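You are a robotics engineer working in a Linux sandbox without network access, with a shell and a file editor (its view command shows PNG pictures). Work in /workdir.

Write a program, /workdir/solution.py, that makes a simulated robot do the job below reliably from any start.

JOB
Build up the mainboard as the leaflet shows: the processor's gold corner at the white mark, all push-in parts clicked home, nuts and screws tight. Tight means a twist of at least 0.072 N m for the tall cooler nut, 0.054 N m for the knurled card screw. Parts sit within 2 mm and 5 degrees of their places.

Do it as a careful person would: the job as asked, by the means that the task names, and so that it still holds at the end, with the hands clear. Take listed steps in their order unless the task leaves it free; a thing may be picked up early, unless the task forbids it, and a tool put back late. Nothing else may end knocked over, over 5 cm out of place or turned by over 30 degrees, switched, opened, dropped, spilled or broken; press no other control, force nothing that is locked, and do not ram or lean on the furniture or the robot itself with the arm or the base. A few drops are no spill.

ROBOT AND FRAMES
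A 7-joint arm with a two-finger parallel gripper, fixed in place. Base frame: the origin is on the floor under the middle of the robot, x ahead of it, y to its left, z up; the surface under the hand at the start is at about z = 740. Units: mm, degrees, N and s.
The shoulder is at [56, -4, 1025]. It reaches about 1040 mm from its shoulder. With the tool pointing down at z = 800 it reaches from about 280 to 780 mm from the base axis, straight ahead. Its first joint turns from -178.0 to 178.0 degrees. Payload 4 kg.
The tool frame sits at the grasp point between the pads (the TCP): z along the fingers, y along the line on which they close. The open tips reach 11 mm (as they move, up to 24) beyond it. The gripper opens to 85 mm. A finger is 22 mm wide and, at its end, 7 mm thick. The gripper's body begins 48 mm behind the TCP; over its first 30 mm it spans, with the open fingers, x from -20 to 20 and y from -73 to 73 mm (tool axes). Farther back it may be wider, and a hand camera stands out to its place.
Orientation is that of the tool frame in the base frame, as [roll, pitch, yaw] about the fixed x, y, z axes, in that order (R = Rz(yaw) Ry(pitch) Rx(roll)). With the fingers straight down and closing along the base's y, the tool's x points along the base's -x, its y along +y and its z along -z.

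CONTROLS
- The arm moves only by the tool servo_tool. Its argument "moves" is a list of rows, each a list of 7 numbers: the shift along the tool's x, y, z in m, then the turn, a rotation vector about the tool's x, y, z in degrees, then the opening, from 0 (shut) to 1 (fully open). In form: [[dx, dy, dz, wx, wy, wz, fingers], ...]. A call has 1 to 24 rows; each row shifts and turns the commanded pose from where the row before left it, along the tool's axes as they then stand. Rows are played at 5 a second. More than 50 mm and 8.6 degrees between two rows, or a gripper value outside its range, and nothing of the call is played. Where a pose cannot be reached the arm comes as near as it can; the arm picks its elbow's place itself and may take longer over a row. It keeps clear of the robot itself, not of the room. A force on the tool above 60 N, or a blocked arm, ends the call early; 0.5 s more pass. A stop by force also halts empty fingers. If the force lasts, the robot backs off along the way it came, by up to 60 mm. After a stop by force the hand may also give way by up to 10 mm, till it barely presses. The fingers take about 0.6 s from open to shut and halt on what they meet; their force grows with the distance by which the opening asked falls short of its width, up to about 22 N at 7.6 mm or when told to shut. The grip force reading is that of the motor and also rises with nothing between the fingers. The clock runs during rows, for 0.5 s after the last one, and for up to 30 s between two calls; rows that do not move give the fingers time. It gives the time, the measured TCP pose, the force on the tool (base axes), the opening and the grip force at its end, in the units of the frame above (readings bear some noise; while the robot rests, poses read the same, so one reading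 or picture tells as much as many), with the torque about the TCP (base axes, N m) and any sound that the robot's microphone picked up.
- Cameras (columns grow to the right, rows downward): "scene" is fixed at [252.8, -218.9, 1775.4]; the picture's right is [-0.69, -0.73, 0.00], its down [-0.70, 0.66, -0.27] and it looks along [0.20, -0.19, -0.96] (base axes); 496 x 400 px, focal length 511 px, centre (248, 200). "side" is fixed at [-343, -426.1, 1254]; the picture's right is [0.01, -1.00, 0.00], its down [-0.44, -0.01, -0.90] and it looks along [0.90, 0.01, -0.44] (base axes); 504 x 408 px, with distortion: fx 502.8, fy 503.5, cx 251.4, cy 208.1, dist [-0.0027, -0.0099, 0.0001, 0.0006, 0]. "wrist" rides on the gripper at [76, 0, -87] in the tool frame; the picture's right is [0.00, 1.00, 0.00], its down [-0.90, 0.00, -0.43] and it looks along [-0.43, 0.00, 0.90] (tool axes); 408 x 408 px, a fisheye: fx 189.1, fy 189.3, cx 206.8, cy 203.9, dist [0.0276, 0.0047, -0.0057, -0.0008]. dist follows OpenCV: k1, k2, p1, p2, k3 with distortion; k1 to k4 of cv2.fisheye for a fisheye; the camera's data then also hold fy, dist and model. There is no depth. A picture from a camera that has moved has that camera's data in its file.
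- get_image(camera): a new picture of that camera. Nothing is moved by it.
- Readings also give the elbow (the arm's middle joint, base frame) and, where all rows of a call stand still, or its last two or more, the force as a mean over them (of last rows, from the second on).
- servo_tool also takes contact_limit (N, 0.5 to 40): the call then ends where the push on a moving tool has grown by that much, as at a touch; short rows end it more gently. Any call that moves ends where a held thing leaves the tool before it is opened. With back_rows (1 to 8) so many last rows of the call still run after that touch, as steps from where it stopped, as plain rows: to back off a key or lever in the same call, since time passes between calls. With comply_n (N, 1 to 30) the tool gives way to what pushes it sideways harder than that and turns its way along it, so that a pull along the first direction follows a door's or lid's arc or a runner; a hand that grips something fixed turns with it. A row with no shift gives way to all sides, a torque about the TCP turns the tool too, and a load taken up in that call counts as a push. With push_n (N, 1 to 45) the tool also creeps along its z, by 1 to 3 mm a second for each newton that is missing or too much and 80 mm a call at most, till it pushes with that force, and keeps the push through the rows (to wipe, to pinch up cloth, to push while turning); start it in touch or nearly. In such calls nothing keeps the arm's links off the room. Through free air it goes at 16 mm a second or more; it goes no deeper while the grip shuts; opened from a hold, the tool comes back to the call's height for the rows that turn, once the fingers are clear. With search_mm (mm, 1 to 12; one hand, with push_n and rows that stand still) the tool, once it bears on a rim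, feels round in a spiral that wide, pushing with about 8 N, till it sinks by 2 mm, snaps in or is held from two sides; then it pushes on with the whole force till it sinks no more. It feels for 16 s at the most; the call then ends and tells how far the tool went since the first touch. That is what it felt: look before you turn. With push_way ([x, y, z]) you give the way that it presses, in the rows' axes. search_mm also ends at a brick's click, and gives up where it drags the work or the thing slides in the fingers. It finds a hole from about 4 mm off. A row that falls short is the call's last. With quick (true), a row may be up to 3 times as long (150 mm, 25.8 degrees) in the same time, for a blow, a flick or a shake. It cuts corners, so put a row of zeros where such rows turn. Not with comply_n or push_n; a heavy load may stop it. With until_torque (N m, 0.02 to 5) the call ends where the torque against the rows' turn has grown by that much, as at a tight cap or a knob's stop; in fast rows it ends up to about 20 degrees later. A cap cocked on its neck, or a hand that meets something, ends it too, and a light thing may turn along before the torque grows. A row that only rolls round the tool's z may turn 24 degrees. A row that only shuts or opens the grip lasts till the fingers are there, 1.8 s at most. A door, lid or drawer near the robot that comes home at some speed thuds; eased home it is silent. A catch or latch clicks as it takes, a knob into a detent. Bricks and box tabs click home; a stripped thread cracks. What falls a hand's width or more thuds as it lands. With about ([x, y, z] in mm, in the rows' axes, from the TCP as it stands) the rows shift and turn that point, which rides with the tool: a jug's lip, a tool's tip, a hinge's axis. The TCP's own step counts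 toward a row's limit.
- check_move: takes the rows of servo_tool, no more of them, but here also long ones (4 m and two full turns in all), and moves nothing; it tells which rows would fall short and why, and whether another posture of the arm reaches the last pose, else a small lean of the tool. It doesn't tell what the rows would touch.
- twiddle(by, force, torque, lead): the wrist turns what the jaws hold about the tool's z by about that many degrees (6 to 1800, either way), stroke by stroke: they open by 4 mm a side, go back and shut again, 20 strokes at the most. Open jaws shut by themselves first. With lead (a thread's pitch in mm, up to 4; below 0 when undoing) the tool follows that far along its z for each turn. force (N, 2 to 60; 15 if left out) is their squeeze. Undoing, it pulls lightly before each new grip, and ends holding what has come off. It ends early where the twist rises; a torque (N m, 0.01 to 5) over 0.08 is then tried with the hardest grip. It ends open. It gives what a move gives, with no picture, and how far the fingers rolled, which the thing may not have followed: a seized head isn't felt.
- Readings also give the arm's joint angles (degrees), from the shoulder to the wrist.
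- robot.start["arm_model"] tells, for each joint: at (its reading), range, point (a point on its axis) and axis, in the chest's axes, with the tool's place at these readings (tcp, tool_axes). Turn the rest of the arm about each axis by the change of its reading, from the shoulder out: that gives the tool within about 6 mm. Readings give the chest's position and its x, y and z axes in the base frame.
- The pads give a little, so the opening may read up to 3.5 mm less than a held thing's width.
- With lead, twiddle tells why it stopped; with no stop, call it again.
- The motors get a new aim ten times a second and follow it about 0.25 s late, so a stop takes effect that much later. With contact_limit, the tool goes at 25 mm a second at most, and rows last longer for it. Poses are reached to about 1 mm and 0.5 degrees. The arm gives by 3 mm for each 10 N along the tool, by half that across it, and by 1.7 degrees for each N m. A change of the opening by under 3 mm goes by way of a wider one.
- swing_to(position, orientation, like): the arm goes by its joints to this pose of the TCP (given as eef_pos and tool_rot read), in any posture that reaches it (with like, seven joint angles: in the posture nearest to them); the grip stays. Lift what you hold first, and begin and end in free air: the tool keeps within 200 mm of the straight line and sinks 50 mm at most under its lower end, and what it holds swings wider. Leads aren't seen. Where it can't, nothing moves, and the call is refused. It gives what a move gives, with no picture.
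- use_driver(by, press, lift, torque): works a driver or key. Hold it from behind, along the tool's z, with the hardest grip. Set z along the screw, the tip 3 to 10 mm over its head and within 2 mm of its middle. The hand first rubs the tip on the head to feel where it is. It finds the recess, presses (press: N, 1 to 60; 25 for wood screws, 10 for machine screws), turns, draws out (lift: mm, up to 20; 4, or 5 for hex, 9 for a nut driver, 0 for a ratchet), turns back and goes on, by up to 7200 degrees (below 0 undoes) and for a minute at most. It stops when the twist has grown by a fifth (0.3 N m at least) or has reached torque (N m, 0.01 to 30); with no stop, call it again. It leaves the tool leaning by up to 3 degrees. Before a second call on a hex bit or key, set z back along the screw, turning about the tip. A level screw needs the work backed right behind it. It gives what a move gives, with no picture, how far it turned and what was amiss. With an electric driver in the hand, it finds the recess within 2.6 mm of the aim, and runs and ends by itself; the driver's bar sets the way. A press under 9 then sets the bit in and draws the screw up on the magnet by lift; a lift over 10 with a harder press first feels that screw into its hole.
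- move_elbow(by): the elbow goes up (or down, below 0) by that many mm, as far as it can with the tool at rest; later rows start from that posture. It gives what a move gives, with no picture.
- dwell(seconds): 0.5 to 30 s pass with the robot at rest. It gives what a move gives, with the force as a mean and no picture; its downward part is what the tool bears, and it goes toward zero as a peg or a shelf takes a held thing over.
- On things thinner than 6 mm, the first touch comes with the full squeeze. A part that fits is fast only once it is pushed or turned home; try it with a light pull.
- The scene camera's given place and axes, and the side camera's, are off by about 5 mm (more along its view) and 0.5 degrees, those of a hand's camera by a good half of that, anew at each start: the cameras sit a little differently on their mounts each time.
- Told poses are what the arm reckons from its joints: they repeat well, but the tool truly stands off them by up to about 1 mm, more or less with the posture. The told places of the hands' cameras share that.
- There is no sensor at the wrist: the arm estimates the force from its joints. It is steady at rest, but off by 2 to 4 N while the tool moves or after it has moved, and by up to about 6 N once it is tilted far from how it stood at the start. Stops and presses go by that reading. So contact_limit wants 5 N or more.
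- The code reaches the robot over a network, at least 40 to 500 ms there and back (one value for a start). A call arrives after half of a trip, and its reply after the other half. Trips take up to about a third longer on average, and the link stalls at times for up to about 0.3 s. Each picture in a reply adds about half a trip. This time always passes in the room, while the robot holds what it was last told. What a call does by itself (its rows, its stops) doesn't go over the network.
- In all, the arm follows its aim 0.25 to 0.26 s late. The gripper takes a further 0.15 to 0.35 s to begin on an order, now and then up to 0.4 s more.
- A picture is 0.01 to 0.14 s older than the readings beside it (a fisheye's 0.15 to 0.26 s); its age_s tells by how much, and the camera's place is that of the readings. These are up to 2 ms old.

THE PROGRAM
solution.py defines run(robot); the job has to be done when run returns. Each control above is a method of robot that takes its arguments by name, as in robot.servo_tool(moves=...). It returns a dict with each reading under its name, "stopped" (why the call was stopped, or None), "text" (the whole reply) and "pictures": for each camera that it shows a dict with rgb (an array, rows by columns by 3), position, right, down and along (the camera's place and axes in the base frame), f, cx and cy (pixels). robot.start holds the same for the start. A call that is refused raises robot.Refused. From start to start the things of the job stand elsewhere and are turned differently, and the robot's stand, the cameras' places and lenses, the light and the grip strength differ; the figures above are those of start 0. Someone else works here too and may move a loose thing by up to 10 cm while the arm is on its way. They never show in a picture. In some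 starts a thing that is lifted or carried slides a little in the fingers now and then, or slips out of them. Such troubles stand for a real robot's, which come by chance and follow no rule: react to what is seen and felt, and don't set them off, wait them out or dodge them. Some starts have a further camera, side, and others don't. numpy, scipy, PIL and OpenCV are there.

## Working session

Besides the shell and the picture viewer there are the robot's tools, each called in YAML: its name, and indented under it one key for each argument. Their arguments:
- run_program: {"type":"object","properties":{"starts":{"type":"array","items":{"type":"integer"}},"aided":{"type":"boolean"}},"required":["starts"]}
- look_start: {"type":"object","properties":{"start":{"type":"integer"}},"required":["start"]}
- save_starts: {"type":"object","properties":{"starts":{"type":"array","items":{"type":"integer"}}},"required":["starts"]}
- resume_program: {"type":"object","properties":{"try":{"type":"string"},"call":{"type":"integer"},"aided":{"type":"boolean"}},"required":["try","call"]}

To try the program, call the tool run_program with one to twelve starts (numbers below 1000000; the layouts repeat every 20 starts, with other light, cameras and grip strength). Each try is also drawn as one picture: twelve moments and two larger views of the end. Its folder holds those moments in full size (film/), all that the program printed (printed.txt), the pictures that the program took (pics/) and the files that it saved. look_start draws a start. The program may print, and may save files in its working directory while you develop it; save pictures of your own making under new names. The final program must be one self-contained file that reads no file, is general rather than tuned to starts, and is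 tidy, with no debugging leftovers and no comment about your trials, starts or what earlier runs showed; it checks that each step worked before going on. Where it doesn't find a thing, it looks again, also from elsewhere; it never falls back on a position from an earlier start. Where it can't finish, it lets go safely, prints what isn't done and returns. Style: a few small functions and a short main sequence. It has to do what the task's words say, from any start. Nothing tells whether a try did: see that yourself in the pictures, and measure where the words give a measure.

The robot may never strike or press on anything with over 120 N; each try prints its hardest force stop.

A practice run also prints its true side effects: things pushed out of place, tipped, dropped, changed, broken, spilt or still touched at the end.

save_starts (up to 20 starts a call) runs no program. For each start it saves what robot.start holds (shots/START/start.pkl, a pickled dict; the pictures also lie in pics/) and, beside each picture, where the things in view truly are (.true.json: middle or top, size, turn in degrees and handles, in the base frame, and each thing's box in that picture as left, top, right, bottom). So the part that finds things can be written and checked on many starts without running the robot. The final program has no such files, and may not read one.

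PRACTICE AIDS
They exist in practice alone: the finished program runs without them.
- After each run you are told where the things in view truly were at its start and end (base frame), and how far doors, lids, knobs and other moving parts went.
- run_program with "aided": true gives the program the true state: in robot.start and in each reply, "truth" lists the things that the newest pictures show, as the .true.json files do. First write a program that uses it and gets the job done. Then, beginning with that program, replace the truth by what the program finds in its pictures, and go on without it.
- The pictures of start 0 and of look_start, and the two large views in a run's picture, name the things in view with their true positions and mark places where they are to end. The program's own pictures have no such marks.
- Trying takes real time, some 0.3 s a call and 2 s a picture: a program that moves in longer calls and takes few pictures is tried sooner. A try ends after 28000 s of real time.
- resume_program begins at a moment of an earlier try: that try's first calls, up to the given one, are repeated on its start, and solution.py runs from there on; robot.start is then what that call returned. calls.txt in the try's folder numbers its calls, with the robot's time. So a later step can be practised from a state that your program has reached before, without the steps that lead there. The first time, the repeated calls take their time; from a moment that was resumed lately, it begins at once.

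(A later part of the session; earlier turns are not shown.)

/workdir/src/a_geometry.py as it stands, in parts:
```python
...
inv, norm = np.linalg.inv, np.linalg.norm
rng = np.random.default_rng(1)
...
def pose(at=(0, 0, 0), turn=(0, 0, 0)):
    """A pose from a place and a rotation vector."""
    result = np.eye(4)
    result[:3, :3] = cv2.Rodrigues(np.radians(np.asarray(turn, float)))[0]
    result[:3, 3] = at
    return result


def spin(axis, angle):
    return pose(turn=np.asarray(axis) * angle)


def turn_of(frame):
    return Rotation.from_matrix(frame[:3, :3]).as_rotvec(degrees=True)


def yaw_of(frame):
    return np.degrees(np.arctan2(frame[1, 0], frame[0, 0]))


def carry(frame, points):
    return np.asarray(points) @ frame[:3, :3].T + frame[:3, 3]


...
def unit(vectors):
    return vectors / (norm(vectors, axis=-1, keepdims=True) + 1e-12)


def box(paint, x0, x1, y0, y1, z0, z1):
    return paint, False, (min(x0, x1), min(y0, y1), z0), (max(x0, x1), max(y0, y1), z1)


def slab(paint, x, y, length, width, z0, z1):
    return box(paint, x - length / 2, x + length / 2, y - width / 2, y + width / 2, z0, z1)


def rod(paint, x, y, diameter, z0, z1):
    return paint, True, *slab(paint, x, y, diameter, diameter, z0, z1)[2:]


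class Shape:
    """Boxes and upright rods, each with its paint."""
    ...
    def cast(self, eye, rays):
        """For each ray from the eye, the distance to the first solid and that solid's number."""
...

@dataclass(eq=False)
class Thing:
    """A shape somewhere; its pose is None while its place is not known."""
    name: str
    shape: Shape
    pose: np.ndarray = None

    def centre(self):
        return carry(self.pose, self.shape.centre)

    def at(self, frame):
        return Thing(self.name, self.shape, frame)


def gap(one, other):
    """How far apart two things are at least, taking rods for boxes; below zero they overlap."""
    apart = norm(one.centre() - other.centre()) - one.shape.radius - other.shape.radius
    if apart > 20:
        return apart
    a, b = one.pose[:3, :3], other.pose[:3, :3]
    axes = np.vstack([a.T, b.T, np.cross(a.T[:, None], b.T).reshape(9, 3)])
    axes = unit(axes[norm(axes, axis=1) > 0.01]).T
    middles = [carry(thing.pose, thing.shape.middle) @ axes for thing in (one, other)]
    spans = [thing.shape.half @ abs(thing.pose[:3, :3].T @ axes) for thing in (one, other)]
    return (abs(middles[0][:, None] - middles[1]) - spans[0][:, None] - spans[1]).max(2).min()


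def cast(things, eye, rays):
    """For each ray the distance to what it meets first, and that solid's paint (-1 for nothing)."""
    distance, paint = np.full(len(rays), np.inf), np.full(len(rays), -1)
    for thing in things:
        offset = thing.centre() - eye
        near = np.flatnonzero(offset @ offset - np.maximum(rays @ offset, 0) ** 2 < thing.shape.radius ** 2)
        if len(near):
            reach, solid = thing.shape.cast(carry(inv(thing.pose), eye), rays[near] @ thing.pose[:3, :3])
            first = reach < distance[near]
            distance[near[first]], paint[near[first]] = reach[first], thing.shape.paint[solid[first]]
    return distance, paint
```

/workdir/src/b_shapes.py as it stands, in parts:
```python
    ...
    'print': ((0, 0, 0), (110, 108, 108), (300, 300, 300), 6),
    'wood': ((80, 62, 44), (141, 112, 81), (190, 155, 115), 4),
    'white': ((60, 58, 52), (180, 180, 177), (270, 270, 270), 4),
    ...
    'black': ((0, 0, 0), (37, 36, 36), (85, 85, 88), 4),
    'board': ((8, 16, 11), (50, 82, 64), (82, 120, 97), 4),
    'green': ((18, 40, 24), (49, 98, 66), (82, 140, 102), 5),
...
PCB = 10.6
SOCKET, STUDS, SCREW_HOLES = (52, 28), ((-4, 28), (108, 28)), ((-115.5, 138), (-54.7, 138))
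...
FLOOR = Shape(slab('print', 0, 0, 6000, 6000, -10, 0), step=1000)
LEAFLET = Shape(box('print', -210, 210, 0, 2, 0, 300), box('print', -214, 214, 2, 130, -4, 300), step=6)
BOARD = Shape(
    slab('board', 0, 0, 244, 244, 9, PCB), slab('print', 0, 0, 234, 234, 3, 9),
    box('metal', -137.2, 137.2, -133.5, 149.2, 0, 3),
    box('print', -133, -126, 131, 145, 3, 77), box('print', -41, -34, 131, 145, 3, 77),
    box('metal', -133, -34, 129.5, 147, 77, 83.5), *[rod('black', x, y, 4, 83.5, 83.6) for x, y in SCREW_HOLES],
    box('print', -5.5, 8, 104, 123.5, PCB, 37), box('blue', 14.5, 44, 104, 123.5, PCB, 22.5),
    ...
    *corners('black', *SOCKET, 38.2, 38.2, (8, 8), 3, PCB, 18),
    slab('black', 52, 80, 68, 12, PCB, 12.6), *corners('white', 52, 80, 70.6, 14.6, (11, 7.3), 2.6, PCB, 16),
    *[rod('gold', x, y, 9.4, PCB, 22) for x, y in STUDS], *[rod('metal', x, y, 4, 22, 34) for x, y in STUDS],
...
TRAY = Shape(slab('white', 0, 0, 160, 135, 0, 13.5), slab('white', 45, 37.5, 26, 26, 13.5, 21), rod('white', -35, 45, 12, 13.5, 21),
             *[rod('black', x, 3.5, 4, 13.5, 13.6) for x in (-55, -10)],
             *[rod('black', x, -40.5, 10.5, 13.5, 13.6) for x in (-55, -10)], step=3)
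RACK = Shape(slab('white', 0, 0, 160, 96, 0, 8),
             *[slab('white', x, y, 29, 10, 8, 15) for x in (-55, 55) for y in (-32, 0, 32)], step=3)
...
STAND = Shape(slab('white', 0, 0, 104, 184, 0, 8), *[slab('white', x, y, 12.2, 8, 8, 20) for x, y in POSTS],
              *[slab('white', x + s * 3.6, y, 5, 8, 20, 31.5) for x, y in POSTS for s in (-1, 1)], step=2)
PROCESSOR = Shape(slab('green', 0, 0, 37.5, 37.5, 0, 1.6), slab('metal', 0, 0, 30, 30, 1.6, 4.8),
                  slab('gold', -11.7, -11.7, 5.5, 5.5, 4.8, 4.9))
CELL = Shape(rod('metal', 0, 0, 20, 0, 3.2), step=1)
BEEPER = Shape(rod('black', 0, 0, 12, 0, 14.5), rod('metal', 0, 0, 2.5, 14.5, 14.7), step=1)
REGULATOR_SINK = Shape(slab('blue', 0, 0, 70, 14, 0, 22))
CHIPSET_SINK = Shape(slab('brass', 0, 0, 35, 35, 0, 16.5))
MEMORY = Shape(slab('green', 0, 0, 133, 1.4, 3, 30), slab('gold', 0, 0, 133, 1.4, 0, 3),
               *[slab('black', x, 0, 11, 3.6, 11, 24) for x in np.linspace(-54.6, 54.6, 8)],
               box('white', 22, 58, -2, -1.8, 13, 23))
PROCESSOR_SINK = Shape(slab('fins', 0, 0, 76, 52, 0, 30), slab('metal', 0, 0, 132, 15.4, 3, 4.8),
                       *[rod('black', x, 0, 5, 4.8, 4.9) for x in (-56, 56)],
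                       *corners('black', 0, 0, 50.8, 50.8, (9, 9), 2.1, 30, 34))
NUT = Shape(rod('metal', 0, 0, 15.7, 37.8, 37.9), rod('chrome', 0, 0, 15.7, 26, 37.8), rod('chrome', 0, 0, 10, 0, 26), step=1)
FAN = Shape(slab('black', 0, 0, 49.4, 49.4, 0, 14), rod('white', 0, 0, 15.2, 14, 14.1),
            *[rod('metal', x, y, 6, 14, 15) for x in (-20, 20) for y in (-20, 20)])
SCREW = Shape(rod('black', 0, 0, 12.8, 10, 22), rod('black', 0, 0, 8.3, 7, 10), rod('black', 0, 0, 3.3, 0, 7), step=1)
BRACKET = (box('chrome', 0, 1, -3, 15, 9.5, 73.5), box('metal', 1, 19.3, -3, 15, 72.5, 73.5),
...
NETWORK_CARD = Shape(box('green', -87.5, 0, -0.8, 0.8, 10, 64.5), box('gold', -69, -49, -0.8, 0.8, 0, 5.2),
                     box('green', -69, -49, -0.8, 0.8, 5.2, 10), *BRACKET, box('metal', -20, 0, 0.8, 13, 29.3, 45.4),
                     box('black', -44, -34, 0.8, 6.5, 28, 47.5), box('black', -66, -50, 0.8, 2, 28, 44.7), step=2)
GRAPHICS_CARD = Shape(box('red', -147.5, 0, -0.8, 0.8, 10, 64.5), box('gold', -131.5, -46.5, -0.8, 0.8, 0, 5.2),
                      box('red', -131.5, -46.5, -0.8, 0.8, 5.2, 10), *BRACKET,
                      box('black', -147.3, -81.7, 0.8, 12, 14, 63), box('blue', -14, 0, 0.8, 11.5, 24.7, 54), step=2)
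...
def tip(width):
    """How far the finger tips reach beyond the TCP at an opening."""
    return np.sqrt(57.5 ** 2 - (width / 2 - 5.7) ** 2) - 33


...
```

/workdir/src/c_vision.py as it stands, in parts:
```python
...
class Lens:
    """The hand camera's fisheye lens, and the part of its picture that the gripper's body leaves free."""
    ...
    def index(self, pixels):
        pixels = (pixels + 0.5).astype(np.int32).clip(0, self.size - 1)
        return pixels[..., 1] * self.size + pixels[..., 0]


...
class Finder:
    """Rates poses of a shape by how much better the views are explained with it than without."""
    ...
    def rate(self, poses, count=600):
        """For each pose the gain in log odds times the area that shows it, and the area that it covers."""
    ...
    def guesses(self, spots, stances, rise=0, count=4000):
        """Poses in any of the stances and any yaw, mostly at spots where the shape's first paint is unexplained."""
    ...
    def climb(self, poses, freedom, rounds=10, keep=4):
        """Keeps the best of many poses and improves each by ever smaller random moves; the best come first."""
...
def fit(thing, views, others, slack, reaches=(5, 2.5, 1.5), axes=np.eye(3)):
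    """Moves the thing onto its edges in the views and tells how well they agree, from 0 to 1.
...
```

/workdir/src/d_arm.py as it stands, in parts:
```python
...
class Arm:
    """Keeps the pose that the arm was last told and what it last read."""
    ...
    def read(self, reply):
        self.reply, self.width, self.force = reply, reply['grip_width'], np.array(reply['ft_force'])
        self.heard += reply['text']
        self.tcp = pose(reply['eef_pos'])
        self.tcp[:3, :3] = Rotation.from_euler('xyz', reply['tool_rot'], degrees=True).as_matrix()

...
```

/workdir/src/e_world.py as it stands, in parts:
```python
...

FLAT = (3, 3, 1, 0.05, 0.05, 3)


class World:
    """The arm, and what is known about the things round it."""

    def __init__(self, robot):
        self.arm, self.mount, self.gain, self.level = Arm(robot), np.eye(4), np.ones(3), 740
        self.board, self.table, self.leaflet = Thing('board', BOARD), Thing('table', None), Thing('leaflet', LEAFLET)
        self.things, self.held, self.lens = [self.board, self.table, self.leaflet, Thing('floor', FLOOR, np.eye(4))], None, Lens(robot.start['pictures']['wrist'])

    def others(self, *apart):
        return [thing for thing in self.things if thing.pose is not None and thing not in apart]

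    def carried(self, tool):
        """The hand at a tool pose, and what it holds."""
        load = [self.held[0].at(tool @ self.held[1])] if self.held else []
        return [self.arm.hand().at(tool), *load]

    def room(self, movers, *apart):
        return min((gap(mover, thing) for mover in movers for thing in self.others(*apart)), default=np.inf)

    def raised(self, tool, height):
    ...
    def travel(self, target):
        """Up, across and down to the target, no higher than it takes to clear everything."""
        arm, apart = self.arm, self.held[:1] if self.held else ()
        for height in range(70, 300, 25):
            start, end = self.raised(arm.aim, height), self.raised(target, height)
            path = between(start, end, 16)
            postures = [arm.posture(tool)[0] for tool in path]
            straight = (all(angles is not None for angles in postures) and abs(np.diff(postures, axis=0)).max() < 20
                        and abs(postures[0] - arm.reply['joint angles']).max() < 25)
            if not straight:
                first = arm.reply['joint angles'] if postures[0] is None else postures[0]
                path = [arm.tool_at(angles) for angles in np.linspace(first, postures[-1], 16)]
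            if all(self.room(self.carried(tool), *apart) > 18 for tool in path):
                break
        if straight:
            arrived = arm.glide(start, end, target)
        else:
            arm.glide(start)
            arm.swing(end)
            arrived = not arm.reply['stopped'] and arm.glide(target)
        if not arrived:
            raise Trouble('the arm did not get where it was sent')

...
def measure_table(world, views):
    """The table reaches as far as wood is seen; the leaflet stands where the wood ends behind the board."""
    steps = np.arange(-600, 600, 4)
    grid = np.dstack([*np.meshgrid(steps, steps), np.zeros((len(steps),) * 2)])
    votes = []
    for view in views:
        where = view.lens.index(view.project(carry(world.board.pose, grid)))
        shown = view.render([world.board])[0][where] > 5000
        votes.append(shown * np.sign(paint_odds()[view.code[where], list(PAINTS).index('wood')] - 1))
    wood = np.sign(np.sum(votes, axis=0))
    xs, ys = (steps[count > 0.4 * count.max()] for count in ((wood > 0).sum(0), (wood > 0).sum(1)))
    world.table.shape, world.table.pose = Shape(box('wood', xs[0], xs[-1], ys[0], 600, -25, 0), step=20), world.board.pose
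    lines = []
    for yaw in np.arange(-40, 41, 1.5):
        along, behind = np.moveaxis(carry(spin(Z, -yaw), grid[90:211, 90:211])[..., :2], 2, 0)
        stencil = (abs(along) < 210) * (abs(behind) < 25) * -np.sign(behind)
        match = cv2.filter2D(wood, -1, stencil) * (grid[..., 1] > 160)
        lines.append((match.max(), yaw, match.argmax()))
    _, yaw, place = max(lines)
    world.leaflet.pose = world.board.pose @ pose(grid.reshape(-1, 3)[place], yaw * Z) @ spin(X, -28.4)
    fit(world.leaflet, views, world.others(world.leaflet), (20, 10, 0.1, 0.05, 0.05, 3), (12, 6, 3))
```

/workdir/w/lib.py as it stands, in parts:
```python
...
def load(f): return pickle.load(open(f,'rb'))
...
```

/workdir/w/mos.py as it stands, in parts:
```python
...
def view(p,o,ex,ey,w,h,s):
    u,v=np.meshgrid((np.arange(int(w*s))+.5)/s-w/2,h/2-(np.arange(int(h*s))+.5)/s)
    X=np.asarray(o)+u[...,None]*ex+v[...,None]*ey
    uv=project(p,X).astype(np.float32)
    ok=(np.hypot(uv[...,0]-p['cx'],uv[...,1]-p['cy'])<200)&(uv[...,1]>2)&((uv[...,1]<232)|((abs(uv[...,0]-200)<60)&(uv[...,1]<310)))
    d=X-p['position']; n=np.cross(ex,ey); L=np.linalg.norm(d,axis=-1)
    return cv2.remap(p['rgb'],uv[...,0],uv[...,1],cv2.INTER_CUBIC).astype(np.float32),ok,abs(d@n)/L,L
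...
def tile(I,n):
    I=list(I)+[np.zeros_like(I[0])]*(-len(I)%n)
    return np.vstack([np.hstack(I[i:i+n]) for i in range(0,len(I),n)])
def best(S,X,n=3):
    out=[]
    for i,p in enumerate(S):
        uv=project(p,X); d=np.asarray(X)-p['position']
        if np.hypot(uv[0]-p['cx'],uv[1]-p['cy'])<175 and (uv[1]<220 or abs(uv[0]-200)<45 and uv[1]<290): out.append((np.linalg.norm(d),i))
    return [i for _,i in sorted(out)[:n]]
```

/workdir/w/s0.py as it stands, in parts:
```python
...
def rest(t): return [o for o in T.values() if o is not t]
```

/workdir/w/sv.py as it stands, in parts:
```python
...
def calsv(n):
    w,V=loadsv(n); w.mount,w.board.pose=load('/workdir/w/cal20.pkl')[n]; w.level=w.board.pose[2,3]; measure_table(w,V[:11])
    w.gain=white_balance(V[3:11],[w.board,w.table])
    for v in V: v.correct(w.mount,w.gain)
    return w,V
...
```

View /workdir/w/t.png

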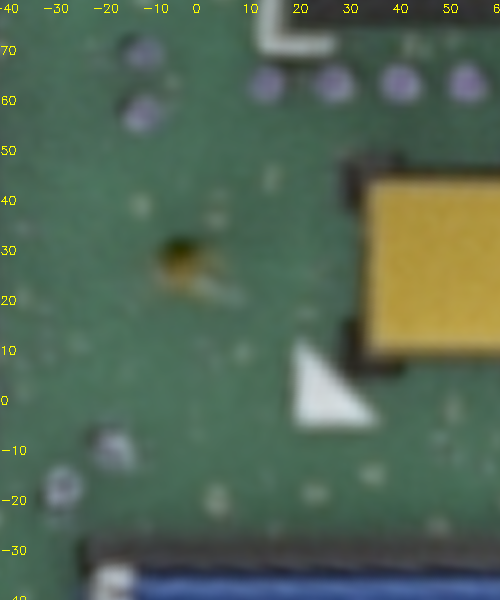

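View /workdir/start0/pics/000_side.png

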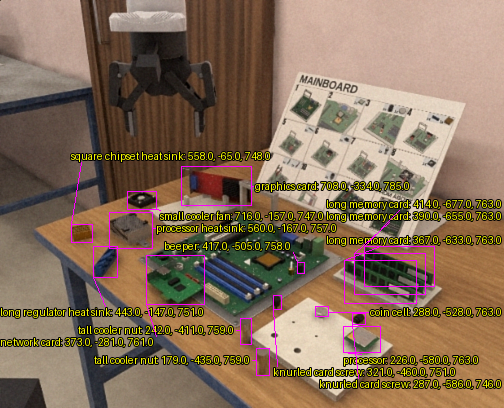

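```bash
cd /workdir; python3 - <<'E'
p='src/a_geometry.py'; s=open(p).read()
a=s.index("@dataclass(eq=False)\nclass Thing"); b=s.index("def cast(things")
s=s[:a]+'''@dataclass(eq=False)
class Thing:
    """A shape somewhere; its pose is None while its place is not known."""
    name: str
    shape: Shape
    pose: np.ndarray = None
    kind: object = None

    def centre(self):
        return carry(self.pose, self.shape.centre)

    def at(self, frame):
        return Thing(self.name, self.shape, frame, self.kind)


class Obstacles:
    """The solids of some things, rods taken for boxes."""

    def __init__(self, things):
        self.middle = np.vstack([carry(thing.pose, thing.shape.middle) for thing in things])
        self.half = np.vstack([thing.shape.half for thing in things])
        self.axes = np.vstack([np.tile(thing.pose[:3, :3].T, (len(thing.shape.half), 1, 1)) for thing in things])

    def gaps(self, thing, way=np.zeros(3), enough=25.0):
        """How far a thing stays from each solid while it moves along `way`; below zero they overlap."""
        turn, sweep, half = self.axes @ thing.pose[:3, :3], self.axes @ way / 2, thing.shape.half
        offset = self.axes @ (carry(thing.pose, thing.shape.middle) + way / 2 - self.middle[:, None]).transpose(0, 2, 1)
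        apart = (abs(offset) - (self.half + abs(sweep))[..., None] - abs(turn) @ half.T).max(1)
        n, m = np.nonzero(apart < enough)
        sides = np.concatenate([turn.transpose(0, 2, 1), sweep[:, None]], 1)[n]
        crossed = [np.cross(sides, axis) for axis in np.eye(3)] + [np.cross(sides[:, :3], sides[:, 3:])]
        axes = unit(np.concatenate([sides, *crossed], 1))
        spans = abs(axes) @ self.half[n, :, None] + abs(axes @ turn[n]) @ half[m, :, None] + abs(axes @ sweep[n, :, None])
        beyond = np.where(norm(axes, axis=2) > 0.99, (abs(axes @ offset[n, :, m, None]) - spans)[..., 0], -np.inf)
        apart[n, m] = np.maximum(apart[n, m], beyond.max(1))
        return np.minimum(apart.min(1), enough)

    def room(self, thing, way=np.zeros(3), enough=25.0):
        return self.gaps(thing, way, enough).min()


'''+s[b:]
open(p,'w').write(s)

p='src/b_shapes.py'; s=open(p).read()
s=s.replace("    'board': (","    'gloss': ((8, 5, 2), (48, 42, 37), (100, 97, 95), 6),\n    'board': (")
s=s.replace("'wood': ((80, 62, 44)","'wood': ((92, 71, 51)")
s=s.replace("BEEPER = Shape(rod('black'","BEEPER = Shape(rod('gloss'")
s=s.replace("SCREW = Shape(rod('black', 0, 0, 12.8, 10, 22), rod('black', 0, 0, 8.3, 7, 10), rod('black', 0, 0, 3.3, 0, 7), step=1)","SCREW = Shape(rod('gloss', 0, 0, 12.8, 10, 22), rod('gloss', 0, 0, 8.3, 7, 10), rod('gloss', 0, 0, 3.3, 0, 7), step=1)")
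s=s.replace("    slab('black', 52, 80, 68, 12, PCB, 12.6),","    box('print', 19.5, 36, -5, 11.5, PCB, PCB + 0.05),\n    slab('black', 52, 80, 68, 12, PCB, 12.6),")
open(p,'w').write(s)

open('src/bb_kinds.py','w').write('''# ---------------------------------------------------------------- how the things are held, and where they go

@dataclass(eq=False)
class Grasp:
    """The tool's pose in the part's frame, the width between the pads, and how much less it is liked than the best."""
    tool: np.ndarray
    width: float
    cost: float


def pinches(top, width, bites, yaws=(0,), tilts=(0, 12, 24, 36), side=(0, 0, 0), cost=0, centring=1):
    """Grasps whose pads reach `bites` deep past the point `top`, from above or with the part turned by `side`."""
    grasps = []
    for yaw, tilt, camera, bite in itertools.product(yaws, {*tilts, *np.negative(tilts)}, (0, 180), bites):
        angle = np.radians(tilt)
        tips = pose((centring * 11 * np.cos(angle) * tilt / 45, 0, bite - 11 * abs(np.sin(angle))), tilt * Y)
        tool = pose(top, side) @ spin(Z, yaw) @ spin(Y, 180) @ tips @ pose(-tip(width) * Z, camera * Z)
        grasps.append(Grasp(tool, width, cost + abs(tilt) / 20 + bites.index(bite) * 0.7))
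    return grasps


def across(x, y0, y1, z0, z1, bites, cost=0):
    """Grasps of a lying card by two edges or by something on it, from either face."""
    return [grasp for y, side in ((y1, -90), (y0, 90)) for grasp in
            pinches((x, y, (z0 + z1) / 2), z1 - z0, bites, tilts=(0, 20, 40), side=(side, 0, 0), cost=cost)]


@dataclass
class Kind:
    """What is known about one kind of thing.

    stances: how it may lie, the usual way first. homes: its places on the tray or rack. seats: its places on the
    board, as x, y, z, yaw. repeat: the turn after which it looks the same. depth: how far it goes into its seat."""
    name: str
    shape: Shape
    grasps: list = ()
    seats: list = ()
    repeat: float = 360
    depth: float = 0
    stances: tuple = ((0, 0, 0),)
    homes: tuple = ('', ())
    twist: float = 0


ROUND, QUARTERS = tuple(np.arange(0, 180, 22.5)), (0, 90)
UPRIGHT, ON_BACK, ON_FACE, ON_HEAD = (0, 0, 0), (90, 0, 0), (-90, 0, 0), (180, 0, 0)
BRACKET_GRASPS = across(6, -3, 15, 9.5, 73.5, (14, 8), cost=3)
FURNITURE = [Kind('tray', TRAY), Kind('stand', STAND), Kind('rack', RACK, repeat=180)]
PARTS = [
    Kind('processor', PROCESSOR, pinches((0, 0, 4.8), 30, (2.8,), QUARTERS, (0,)) + pinches((0, 0, 1.6), 37.5, (2, 1.3), QUARTERS, (0,), cost=2),
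         [(*SOCKET, 15.2, 0)], 360, 3, homes=('tray', [(45, 37.5, 21)])),
    Kind('beeper', BEEPER, pinches((0, 0, 14.5), 12, (7, 5), ROUND) + pinches((0, 0, 14.5), 12, (14,), ROUND, (45,), centring=-0.28),
         [(-48, -104, PCB, 0)], 22.5, 7, (UPRIGHT, ON_BACK)),
    Kind('coin cell', CELL, pinches((0, 0, 3.2), 20, (3.8, 2.7), ROUND, (0,)),
         [(-98, -104, 15.2, 0)], 22.5, 3, homes=('tray', [(-35, 45, 21)])),
    Kind('regulator sink', REGULATOR_SINK, [grasp for x in (0, -18, 18) for grasp in pinches((x, 0, 22), 14, (13, 9), cost=abs(x) / 9)],
         [(52, 80, 12.6, 0)], 180, 3.5),
    Kind('chipset sink', CHIPSET_SINK, pinches((0, 0, 16.5), 35, (11, 7), QUARTERS), [(-76, -62, 12.6, 0)], 180, 4.5),
    Kind('memory card', MEMORY, pinches((0, 0, 30), 3.6, (14, 11)) + pinches((0, 0, 30), 1.4, (5.5,), cost=3)
         + across(0, -0.7, 0.7, 0, 30, (2.2,), cost=3),
         [(45, y, 12.5, 0) for y in (-42, -62, -82)], 360, 12.5, (UPRIGHT, ON_BACK, ON_FACE), ('rack', [(0, y, 8) for y in (-32, 0, 32)])),
    Kind('processor sink', PROCESSOR_SINK, pinches((0, 0, 30), 52, (18, 12)), [(*SOCKET, 20, 0)], 180, 11),
    Kind('nut', NUT, pinches((0, 0, 37.9), 15.7, (8.5, 6), ROUND) + pinches((0, 0, 37.9), 15.7, (18,), ROUND, (45,), centring=-0.1),
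         [(x, y, 24.8, 0) for x, y in STUDS], 22.5, 9, (UPRIGHT, ON_BACK), ('tray', [(x, -40.5, 4) for x in (-55, -10)]), 0.072),
    Kind('fan', FAN, pinches((0, 0, 14), 49.4, (9, 6), QUARTERS), [(*SOCKET, 50, 0)], 90, 4),
    Kind('network card', NETWORK_CARD, pinches((-59, 0, 64.5), 1.6, (12, 8), tilts=(0, 15, 30)) + BRACKET_GRASPS
         + across(-14, -0.8, 0.8, 10, 64.5, (6, 3.3), 1) + across(-34, -0.8, 0.8, 10, 64.5, (6, 2.6))
         + across(-59, -0.8, 0.8, 0, 64.5, (6,), 1) + across(-13, 0.8, 13, 29.3, 45.4, (10,), 1),
         [(-108.6, 126.5, 11.5, 90)], 360, 10, (ON_BACK, (-90, 0, 0), UPRIGHT)),
    Kind('graphics card', GRAPHICS_CARD, pinches((-68, 0, 64.5), 1.6, (12, 8), tilts=(0, 15, 30)) + BRACKET_GRASPS
         + across(-30, -0.8, 0.8, 10, 64.5, (6, 3), 2) + across(-68, -0.8, 0.8, 0, 64.5, (6, 3))
         + across(-100, -0.8, 0.8, 0, 64.5, (6, 3), 0.5) + across(-95, 0.8, 12, 14, 63, (9,)),
         [(-47.8, 126.5, 11.5, 90)], 360, 10, (ON_BACK, (-90, 0, 0), UPRIGHT)),
    Kind('screw', SCREW, pinches((0, 0, 22), 12.8, (10, 7), ROUND) + pinches((0, 0, 22), 12.8, (17.5,), ROUND, (45,), centring=-0.24)
         + pinches((0, 0, 10), 12.8, (11,), ROUND, (45,), ON_HEAD, centring=0.3),
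         [(x, y, 78, 0) for x, y in SCREW_HOLES], 22.5, 7, (UPRIGHT, ON_BACK, ON_HEAD), ('tray', [(x, 3.5, 6.5) for x in (-55, -10)]), 0.054)]


''')

p='src/e_world.py'; s=open(p).read()
a=s.index("FLAT = (3"); b=s.index("    def others(")
s=s[:a]+'''class World:
    """The arm, and what is known about the things round it."""

    def __init__(self, robot):
        self.arm, self.lens = Arm(robot), Lens(robot.start['pictures']['wrist'])
        self.mount, self.gain, self.level, self.held = np.eye(4), np.ones(3), 740, None
        self.board, self.table, self.leaflet = Thing('board', BOARD), Thing('table', None), Thing('leaflet', LEAFLET)
        self.furniture = {kind.name: Thing(kind.name, kind.shape, None, kind) for kind in FURNITURE}
        self.loose = [Thing(kind.name, kind.shape, None, kind) for kind in PARTS for _ in kind.seats]
        self.things = [self.board, self.table, self.leaflet, Thing('floor', FLOOR, np.eye(4)), *self.furniture.values(), *self.loose]

'''+s[b:]
s=s.replace('''    def room(self, movers, *apart):
        return min((gap(mover, thing) for mover in movers for thing in self.others(*apart)), default=np.inf)
''','''    def room(self, tools):
        """How far the hand and what it holds stay from everything else at these tool poses."""
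        obstacles = Obstacles(self.others(self.held and self.held[0]))
        return min(obstacles.room(thing) for tool in tools for thing in self.carried(tool))
''')
s=s.replace("        arm, apart = self.arm, self.held[:1] if self.held else ()\n","        arm = self.arm\n")
s=s.replace("if all(self.room(self.carried(tool), *apart) > 18 for tool in path):","if self.room(path) > 18:")
s=s.replace("    lines = []\n","    fit(world.table, views, world.others(world.table), (10, 10, 0.1, 0.01, 0.01, 0.3), (8, 4, 2))\n    lines = []\n")
open(p,'w').write(s)

open('src/f_find.py','w').write('''# ---------------------------------------------------------------- finding the things

CUBE_TURNS = [pose(turn=turn) for turn in Rotation.create_group('O').as_rotvec(degrees=True)]


def resting(shape, turn, level):
    """The shape turned that way, with its lowest point at that level."""
    return pose((level - carry(pose(turn=turn), shape.hull)[:, 2].min()) * Z, turn)


def slack_of(thing):
    """How far a thing may be from where it was last seen: a flat one stays flat."""
    tilt = 4 if 'card' in thing.name or abs(thing.pose[2, 2]) < 0.999 else 0.3
    return np.array([3, 3, 1.5 if thing.kind.seats else 0.2, tilt, tilt, 4])


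def homes(world, kind):
    name, places = kind.homes
    return [world.furniture[name].pose @ pose(place) for place in places]


def candidates(world, thing, finder):
    """The few poses of a thing that suit the colours best."""
    shape, kind, table = thing.shape, thing.kind, world.table
    spots = carry(table.pose, rng.uniform((*table.shape.low[0, :2], 2), (480, 330, 45), (60000, 3)))
    stride, tilt = 2 + shape.radius / 6, 20 * ('card' in thing.name)
    rise = 30 if tilt else 12 * bool(kind.seats)
    freedom = np.array([stride, stride, rise / 4, tilt, tilt, np.degrees(stride / shape.radius)])
    poses = list(finder.climb(finder.guesses(spots, [resting(shape, turn, world.level) for turn in kind.stances], rise), freedom))
    if not shape.rod.all():
        middle = pose(shape.middle[0])
        poses += [best @ middle @ turn @ inv(middle) for best in poses[:2] for turn in CUBE_TURNS if tilt or turn[2, 2] > 0.9]
    return list(finder.climb(np.array(poses), freedom / 3, 5))


def search(world, thing, views):
    """Sets a thing to the pose that suits colours and edges best and in which it could rest."""
    others = world.others(thing)
    finder, obstacles, at_home, rated = Finder(thing.shape, views, others), Obstacles(others), homes(world, thing.kind), []
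    for n, frame in enumerate(at_home + candidates(world, thing, finder)):
        tried = thing.at(frame)
        nearest = sorted(views, key=lambda view: norm(view.eye - tried.centre()))[:4]
        agreement = fit(tried, nearest, others, slack_of(tried), (3, 1.5))
        gain, cover = finder.rate(tried.pose[None])
        odds = 1.5 if n < len(at_home) else 1 / (1 + (obstacles.room(tried) / 4) ** 2) * (1 - 0.2 * (tried.pose[2, 2] < 0.9))
        taken = any(norm(other.centre() - tried.centre()) < 8 for other in others if other.kind and other.kind.seats)
        rated.append((agreement ** 2 * odds * (gain[0] + 0.5 * cover[0]) * (not taken), n, tried.pose))
    thing.pose = max(rated)[2]
    return rated


''')
E
cd w; cat > f1.py <<'E'
from sv import *
from multiprocessing import Pool
ORDER=['graphics card','network card','processor sink','fan','regulator sink','chipset sink','nut','screw','beeper']
def go(n):
    w,V=calsv(n); V=V[:11]; out=[]
    for t in w.furniture.values(): t0=time.time(); r=search(w,t,V); out.append((t.name,t.pose,r,time.time()-t0))
    for k in PARTS:
        if k.name not in ORDER:
            for t,h in zip([t for t in w.loose if t.kind is k],homes(w,k)): t.pose=h
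    for name in ORDER:
        for t in w.loose:
            if t.name==name: t0=time.time(); r=search(w,t,V); out.append((t.name,t.pose,r,time.time()-t0))
    L=inv(w.board.pose)@w.table.pose; print(n,carry(L,w.table.shape.low[0])[:2],round(yaw_of(L),2),end='; ')
    return out
if __name__=='__main__':
    N=[int(a) for a in sys.argv[1:]] or range(20)
    with Pool(2) as p: R=dict(zip(N,p.map(go,N)))
    pickle.dump(R,open('found.pkl','wb'))
E
cat > f2.py <<'E'
from sv import *
import collections
R=load('found.pkl'); D=collections.defaultdict(list)
for n,out in R.items():
    T=refs(n)
    for name,p,r,dt in out:
        o=[x for x in T if x.name==name]; t=o[0].at(p)
        e=min([norm(t.centre()-x.centre()) for x in o]); a=min([norm(turn_of(inv(p)@x.pose)) for x in o])
        if name in('graphics card','network card','tray','stand') and a>10: e+=1000
        D[name].append((n,e,max(r)[0],dt))
print()
for name,l in D.items():
    a=np.array(l); ok=a[:,1]<5; b=a[ok] if ok.any() else a
    print(f'{name[:20]:20s} ok {ok.sum()}/{len(a)} err {np.median(b[:,1]):.1f} s {b[:,2].min():.0f}-{np.median(b[:,2]):.0f} t {a[:,3].mean():.1f}', ' '.join('%d:%.0f(%.0f)'%tuple(r[:3]) for r in a[~ok][:12]))
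E
python3 - <<'E'
s=open('sv.py').read()
s=s[:s.index("SHAPES=")]+'''NAMES={'long memory card':'memory card','processor heat sink':'processor sink','small cooler fan':'fan','long regulator heat sink':'regulator sink','square chipset heat sink':'chipset sink','tall cooler nut':'nut','knurled card screw':'screw'}
KIND={k.name:k for k in FURNITURE+PARTS}
def refs(n): return [Thing(k.name,k.shape,p,k) for a,p,q in load('/workdir/w/ref.pkl')[n] for k in [KIND[NAMES.get(a,a)]]]
'''
open('sv.py','w').write(s)
E
export OMP_NUM_THREADS=1 OPENBLAS_NUM_THREADS=1; time python3 f1.py; python3 f2.py
```

```text
Traceback (most recent call last):
  File "/workdir/w/f1.py", line 1, in <module>
    from sv import *
  File "/workdir/w/sv.py", line 22, in <module>
    KIND={k.name:k for k in FURNITURE+PARTS}
                            ^^^^^^^^^
NameError: name 'FURNITURE' is not defined

real	0m0.572s
user	0m0.343s
sys	0m0.076s
Traceback (most recent call last):
  File "/workdir/w/f2.py", line 1, in <module>
    from sv import *
  File "/workdir/w/sv.py", line 22, in <module>
    KIND={k.name:k for k in FURNITURE+PARTS}
                            ^^^^^^^^^
NameError: name 'FURNITURE' is not defined
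```

```bash
cd /workdir; ls -la . src w runs | head -150; wc -l src/*
```

```text
.:
total 80
drwxr-xr-x  8 agent agent  4096 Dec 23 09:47 .
drwxr-xr-x 22 root  root   4096 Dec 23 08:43 ..
drwxr-xr-x  2 agent agent  4096 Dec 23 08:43 pics
drwxr-xr-x 30 agent agent  4096 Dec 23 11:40 runs
drwxr-xr-x 22 agent agent  4096 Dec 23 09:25 shots
-rw-r--r--  1 agent agent 44560 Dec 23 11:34 solution.py
drwxr-xr-x  2 agent agent  4096 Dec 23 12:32 src
drwxr-xr-x  3 agent agent  4096 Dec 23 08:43 start0
drwxr-xr-x  2 agent agent  4096 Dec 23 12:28 w

runs:
total 120
drwxr-xr-x 30 agent agent 4096 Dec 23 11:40 .
drwxr-xr-x  8 agent agent 4096 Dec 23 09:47 ..
drwxr-xr-x  3 agent agent 4096 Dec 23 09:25 002_start1
drwxr-xr-x  4 agent agent 4096 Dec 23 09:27 003_start0
drwxr-xr-x  4 agent agent 4096 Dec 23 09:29 004_start0
drwxr-xr-x  4 agent agent 4096 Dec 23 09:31 005_start0
drwxr-xr-x  4 agent agent 4096 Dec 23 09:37 006_start0
drwxr-xr-x  4 agent agent 4096 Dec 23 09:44 007_start0
drwxr-xr-x  4 agent agent 4096 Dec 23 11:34 008_start0
drwxr-xr-x  4 agent agent 4096 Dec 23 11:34 008_start6
drwxr-xr-x  4 agent agent 4096 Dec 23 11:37 009_start1
drwxr-xr-x  4 agent agent 4096 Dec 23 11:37 009_start10
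drwxr-xr-x  4 agent agent 4096 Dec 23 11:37 009_start2
drwxr-xr-x  4 agent agent 4096 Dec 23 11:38 009_start3
drwxr-xr-x  4 agent agent 4096 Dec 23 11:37 009_start4
drwxr-xr-x  4 agent agent 4096 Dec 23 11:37 009_start5
drwxr-xr-x  4 agent agent 4096 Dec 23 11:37 009_start7
drwxr-xr-x  4 agent agent 4096 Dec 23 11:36 009_start8
drwxr-xr-x  4 agent agent 4096 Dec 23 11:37 009_start9
drwxr-xr-x  4 agent agent 4096 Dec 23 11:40 010_start11
drwxr-xr-x  4 agent agent 4096 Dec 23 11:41 010_start12
drwxr-xr-x  4 agent agent 4096 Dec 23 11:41 010_start13
drwxr-xr-x  4 agent agent 4096 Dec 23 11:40 010_start14
drwxr-xr-x  4 agent agent 4096 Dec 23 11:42 010_start15
drwxr-xr-x  4 agent agent 4096 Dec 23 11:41 010_start16
drwxr-xr-x  4 agent agent 4096 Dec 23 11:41 010_start17
drwxr-xr-x  4 agent agent 4096 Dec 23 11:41 010_start18
drwxr-xr-x  4 agent agent 4096 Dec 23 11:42 010_start19
drwxr-xr-x  4 agent agent 4096 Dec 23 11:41 010_start20
drwxr-xr-x  4 agent agent 4096 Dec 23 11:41 010_start26

src:
total 80
drwxr-xr-x 2 agent agent  4096 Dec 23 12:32 .
drwxr-xr-x 8 agent agent  4096 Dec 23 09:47 ..
-rw-r--r-- 1 agent agent  9879 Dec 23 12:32 a_geometry.py
-rw-r--r-- 1 agent agent  8369 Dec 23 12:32 b_shapes.py
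-rw-r--r-- 1 agent agent  4921 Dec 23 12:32 bb_kinds.py
-rw-r--r-- 1 agent agent 15016 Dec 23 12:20 c_vision.py
-rw-r--r-- 1 agent agent  4792 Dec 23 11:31 d_arm.py
-rw-r--r-- 1 agent agent  8472 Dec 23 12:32 e_world.py
-rw-r--r-- 1 agent agent  2645 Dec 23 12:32 f_find.py

w:
total 74660
drwxr-xr-x 2 agent agent     4096 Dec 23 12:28 .
drwxr-xr-x 8 agent agent     4096 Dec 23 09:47 ..
-rw-r--r-- 1 agent agent     3194 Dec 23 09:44 ba.py
-rw-r--r-- 1 agent agent      206 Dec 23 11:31 build.py
-rw-r--r-- 1 agent agent      258 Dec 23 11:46 c1.py
-rw-r--r-- 1 agent agent      147 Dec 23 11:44 c2.py
-rw-r--r-- 1 agent agent      296 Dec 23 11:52 c3.py
-rw-r--r-- 1 agent agent      518 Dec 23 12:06 c4.py
-rw-r--r-- 1 agent agent     6602 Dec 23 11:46 cal20.pkl
-rw-r--r-- 1 agent agent     1842 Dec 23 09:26 cam.py
-rw-r--r-- 1 agent agent      440 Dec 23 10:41 cards0.pkl
-rw-r--r-- 1 agent agent 47961718 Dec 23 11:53 cols.pkl
-rw-r--r-- 1 agent agent     3660 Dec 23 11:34 dev_survey.py
-rw-r--r-- 1 agent agent      704 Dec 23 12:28 e1.py
-rw-r--r-- 1 agent agent      910 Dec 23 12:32 f1.py
-rw-r--r-- 1 agent agent      744 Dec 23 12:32 f2.py
-rw-r--r-- 1 agent agent      720 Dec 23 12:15 f3.py
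-rw-r--r-- 1 agent agent      543 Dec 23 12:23 f4.py
-rw-r--r-- 1 agent agent   148613 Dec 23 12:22 found.pkl
-rw-r--r-- 1 agent agent      647 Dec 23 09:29 leaf.py
-rw-r--r-- 1 agent agent  1728586 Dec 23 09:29 leaf0.png
-rw-r--r-- 1 agent agent  1651102 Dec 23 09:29 leaf1.png
-rw-r--r-- 1 agent agent  1409688 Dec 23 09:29 leaf2.png
-rw-r--r-- 1 agent agent     3874 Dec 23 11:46 lib.py
-rw-r--r-- 1 agent agent      288 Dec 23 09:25 lst.py
-rw-r--r-- 1 agent agent      727 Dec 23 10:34 m1.py
-rw-r--r-- 1 agent agent      724 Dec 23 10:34 m2.py
-rw-r--r-- 1 agent agent      815 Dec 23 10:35 m3.py
-rw-r--r-- 1 agent agent     1094 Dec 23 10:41 m4.py
-rw-r--r-- 1 agent agent      433 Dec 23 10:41 m5.py
-rw-r--r-- 1 agent agent      991 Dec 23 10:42 m6.py
-rw-r--r-- 1 agent agent      633 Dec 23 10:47 m7.py
-rw-r--r-- 1 agent agent     2701 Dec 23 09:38 mos.py
-rw-r--r-- 1 agent agent      687 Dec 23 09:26 mv.py
-rw-r--r-- 1 agent agent      850 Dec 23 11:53 p1.py
-rw-r--r-- 1 agent agent      519 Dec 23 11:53 p2.py
-rw-r--r-- 1 agent agent    76551 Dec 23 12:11 ref.pkl
-rw-r--r-- 1 agent agent     1614 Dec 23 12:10 ref.py
-rw-r--r-- 1 agent agent     1142 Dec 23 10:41 s0.py
-rw-r--r-- 1 agent agent      601 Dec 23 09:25 sheet.py
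-rw-r--r-- 1 agent agent  2077429 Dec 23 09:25 sheet_scene_0.png
-rw-r--r-- 1 agent agent  2078050 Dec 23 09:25 sheet_scene_12.png
-rw-r--r-- 1 agent agent   700910 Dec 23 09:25 sheet_scene_18.png
-rw-r--r-- 1 agent agent  2119405 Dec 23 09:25 sheet_scene_6.png
-rw-r--r-- 1 agent agent  2116942 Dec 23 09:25 sheet_side_0.png
-rw-r--r-- 1 agent agent  2085329 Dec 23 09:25 sheet_side_12.png
-rw-r--r-- 1 agent agent   684551 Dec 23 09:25 sheet_side_18.png
-rw-r--r-- 1 agent agent  2036348 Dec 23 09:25 sheet_side_6.png
-rw-r--r-- 1 agent agent  1588531 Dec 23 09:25 sheet_wrist_0.png
-rw-r--r-- 1 agent agent  1607621 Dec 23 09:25 sheet_wrist_12.png
-rw-r--r-- 1 agent agent   477066 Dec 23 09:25 sheet_wrist_18.png
-rw-r--r-- 1 agent agent  1508771 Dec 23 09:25 sheet_wrist_6.png
-rw-r--r-- 1 agent agent     1613 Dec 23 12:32 sv.py
-rw-r--r-- 1 agent agent   223755 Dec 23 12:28 t.png
-rw-r--r-- 1 agent agent      825 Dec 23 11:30 t1.py
-rw-r--r-- 1 agent agent  3963939 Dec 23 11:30 t2.png
-rw-r--r-- 1 agent agent      637 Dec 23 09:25 truth.py
  221 src/a_geometry.py
  129 src/b_shapes.py
   78 src/bb_kinds.py
  266 src/c_vision.py
   98 src/d_arm.py
  153 src/e_world.py
   51 src/f_find.py
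  996 total
```

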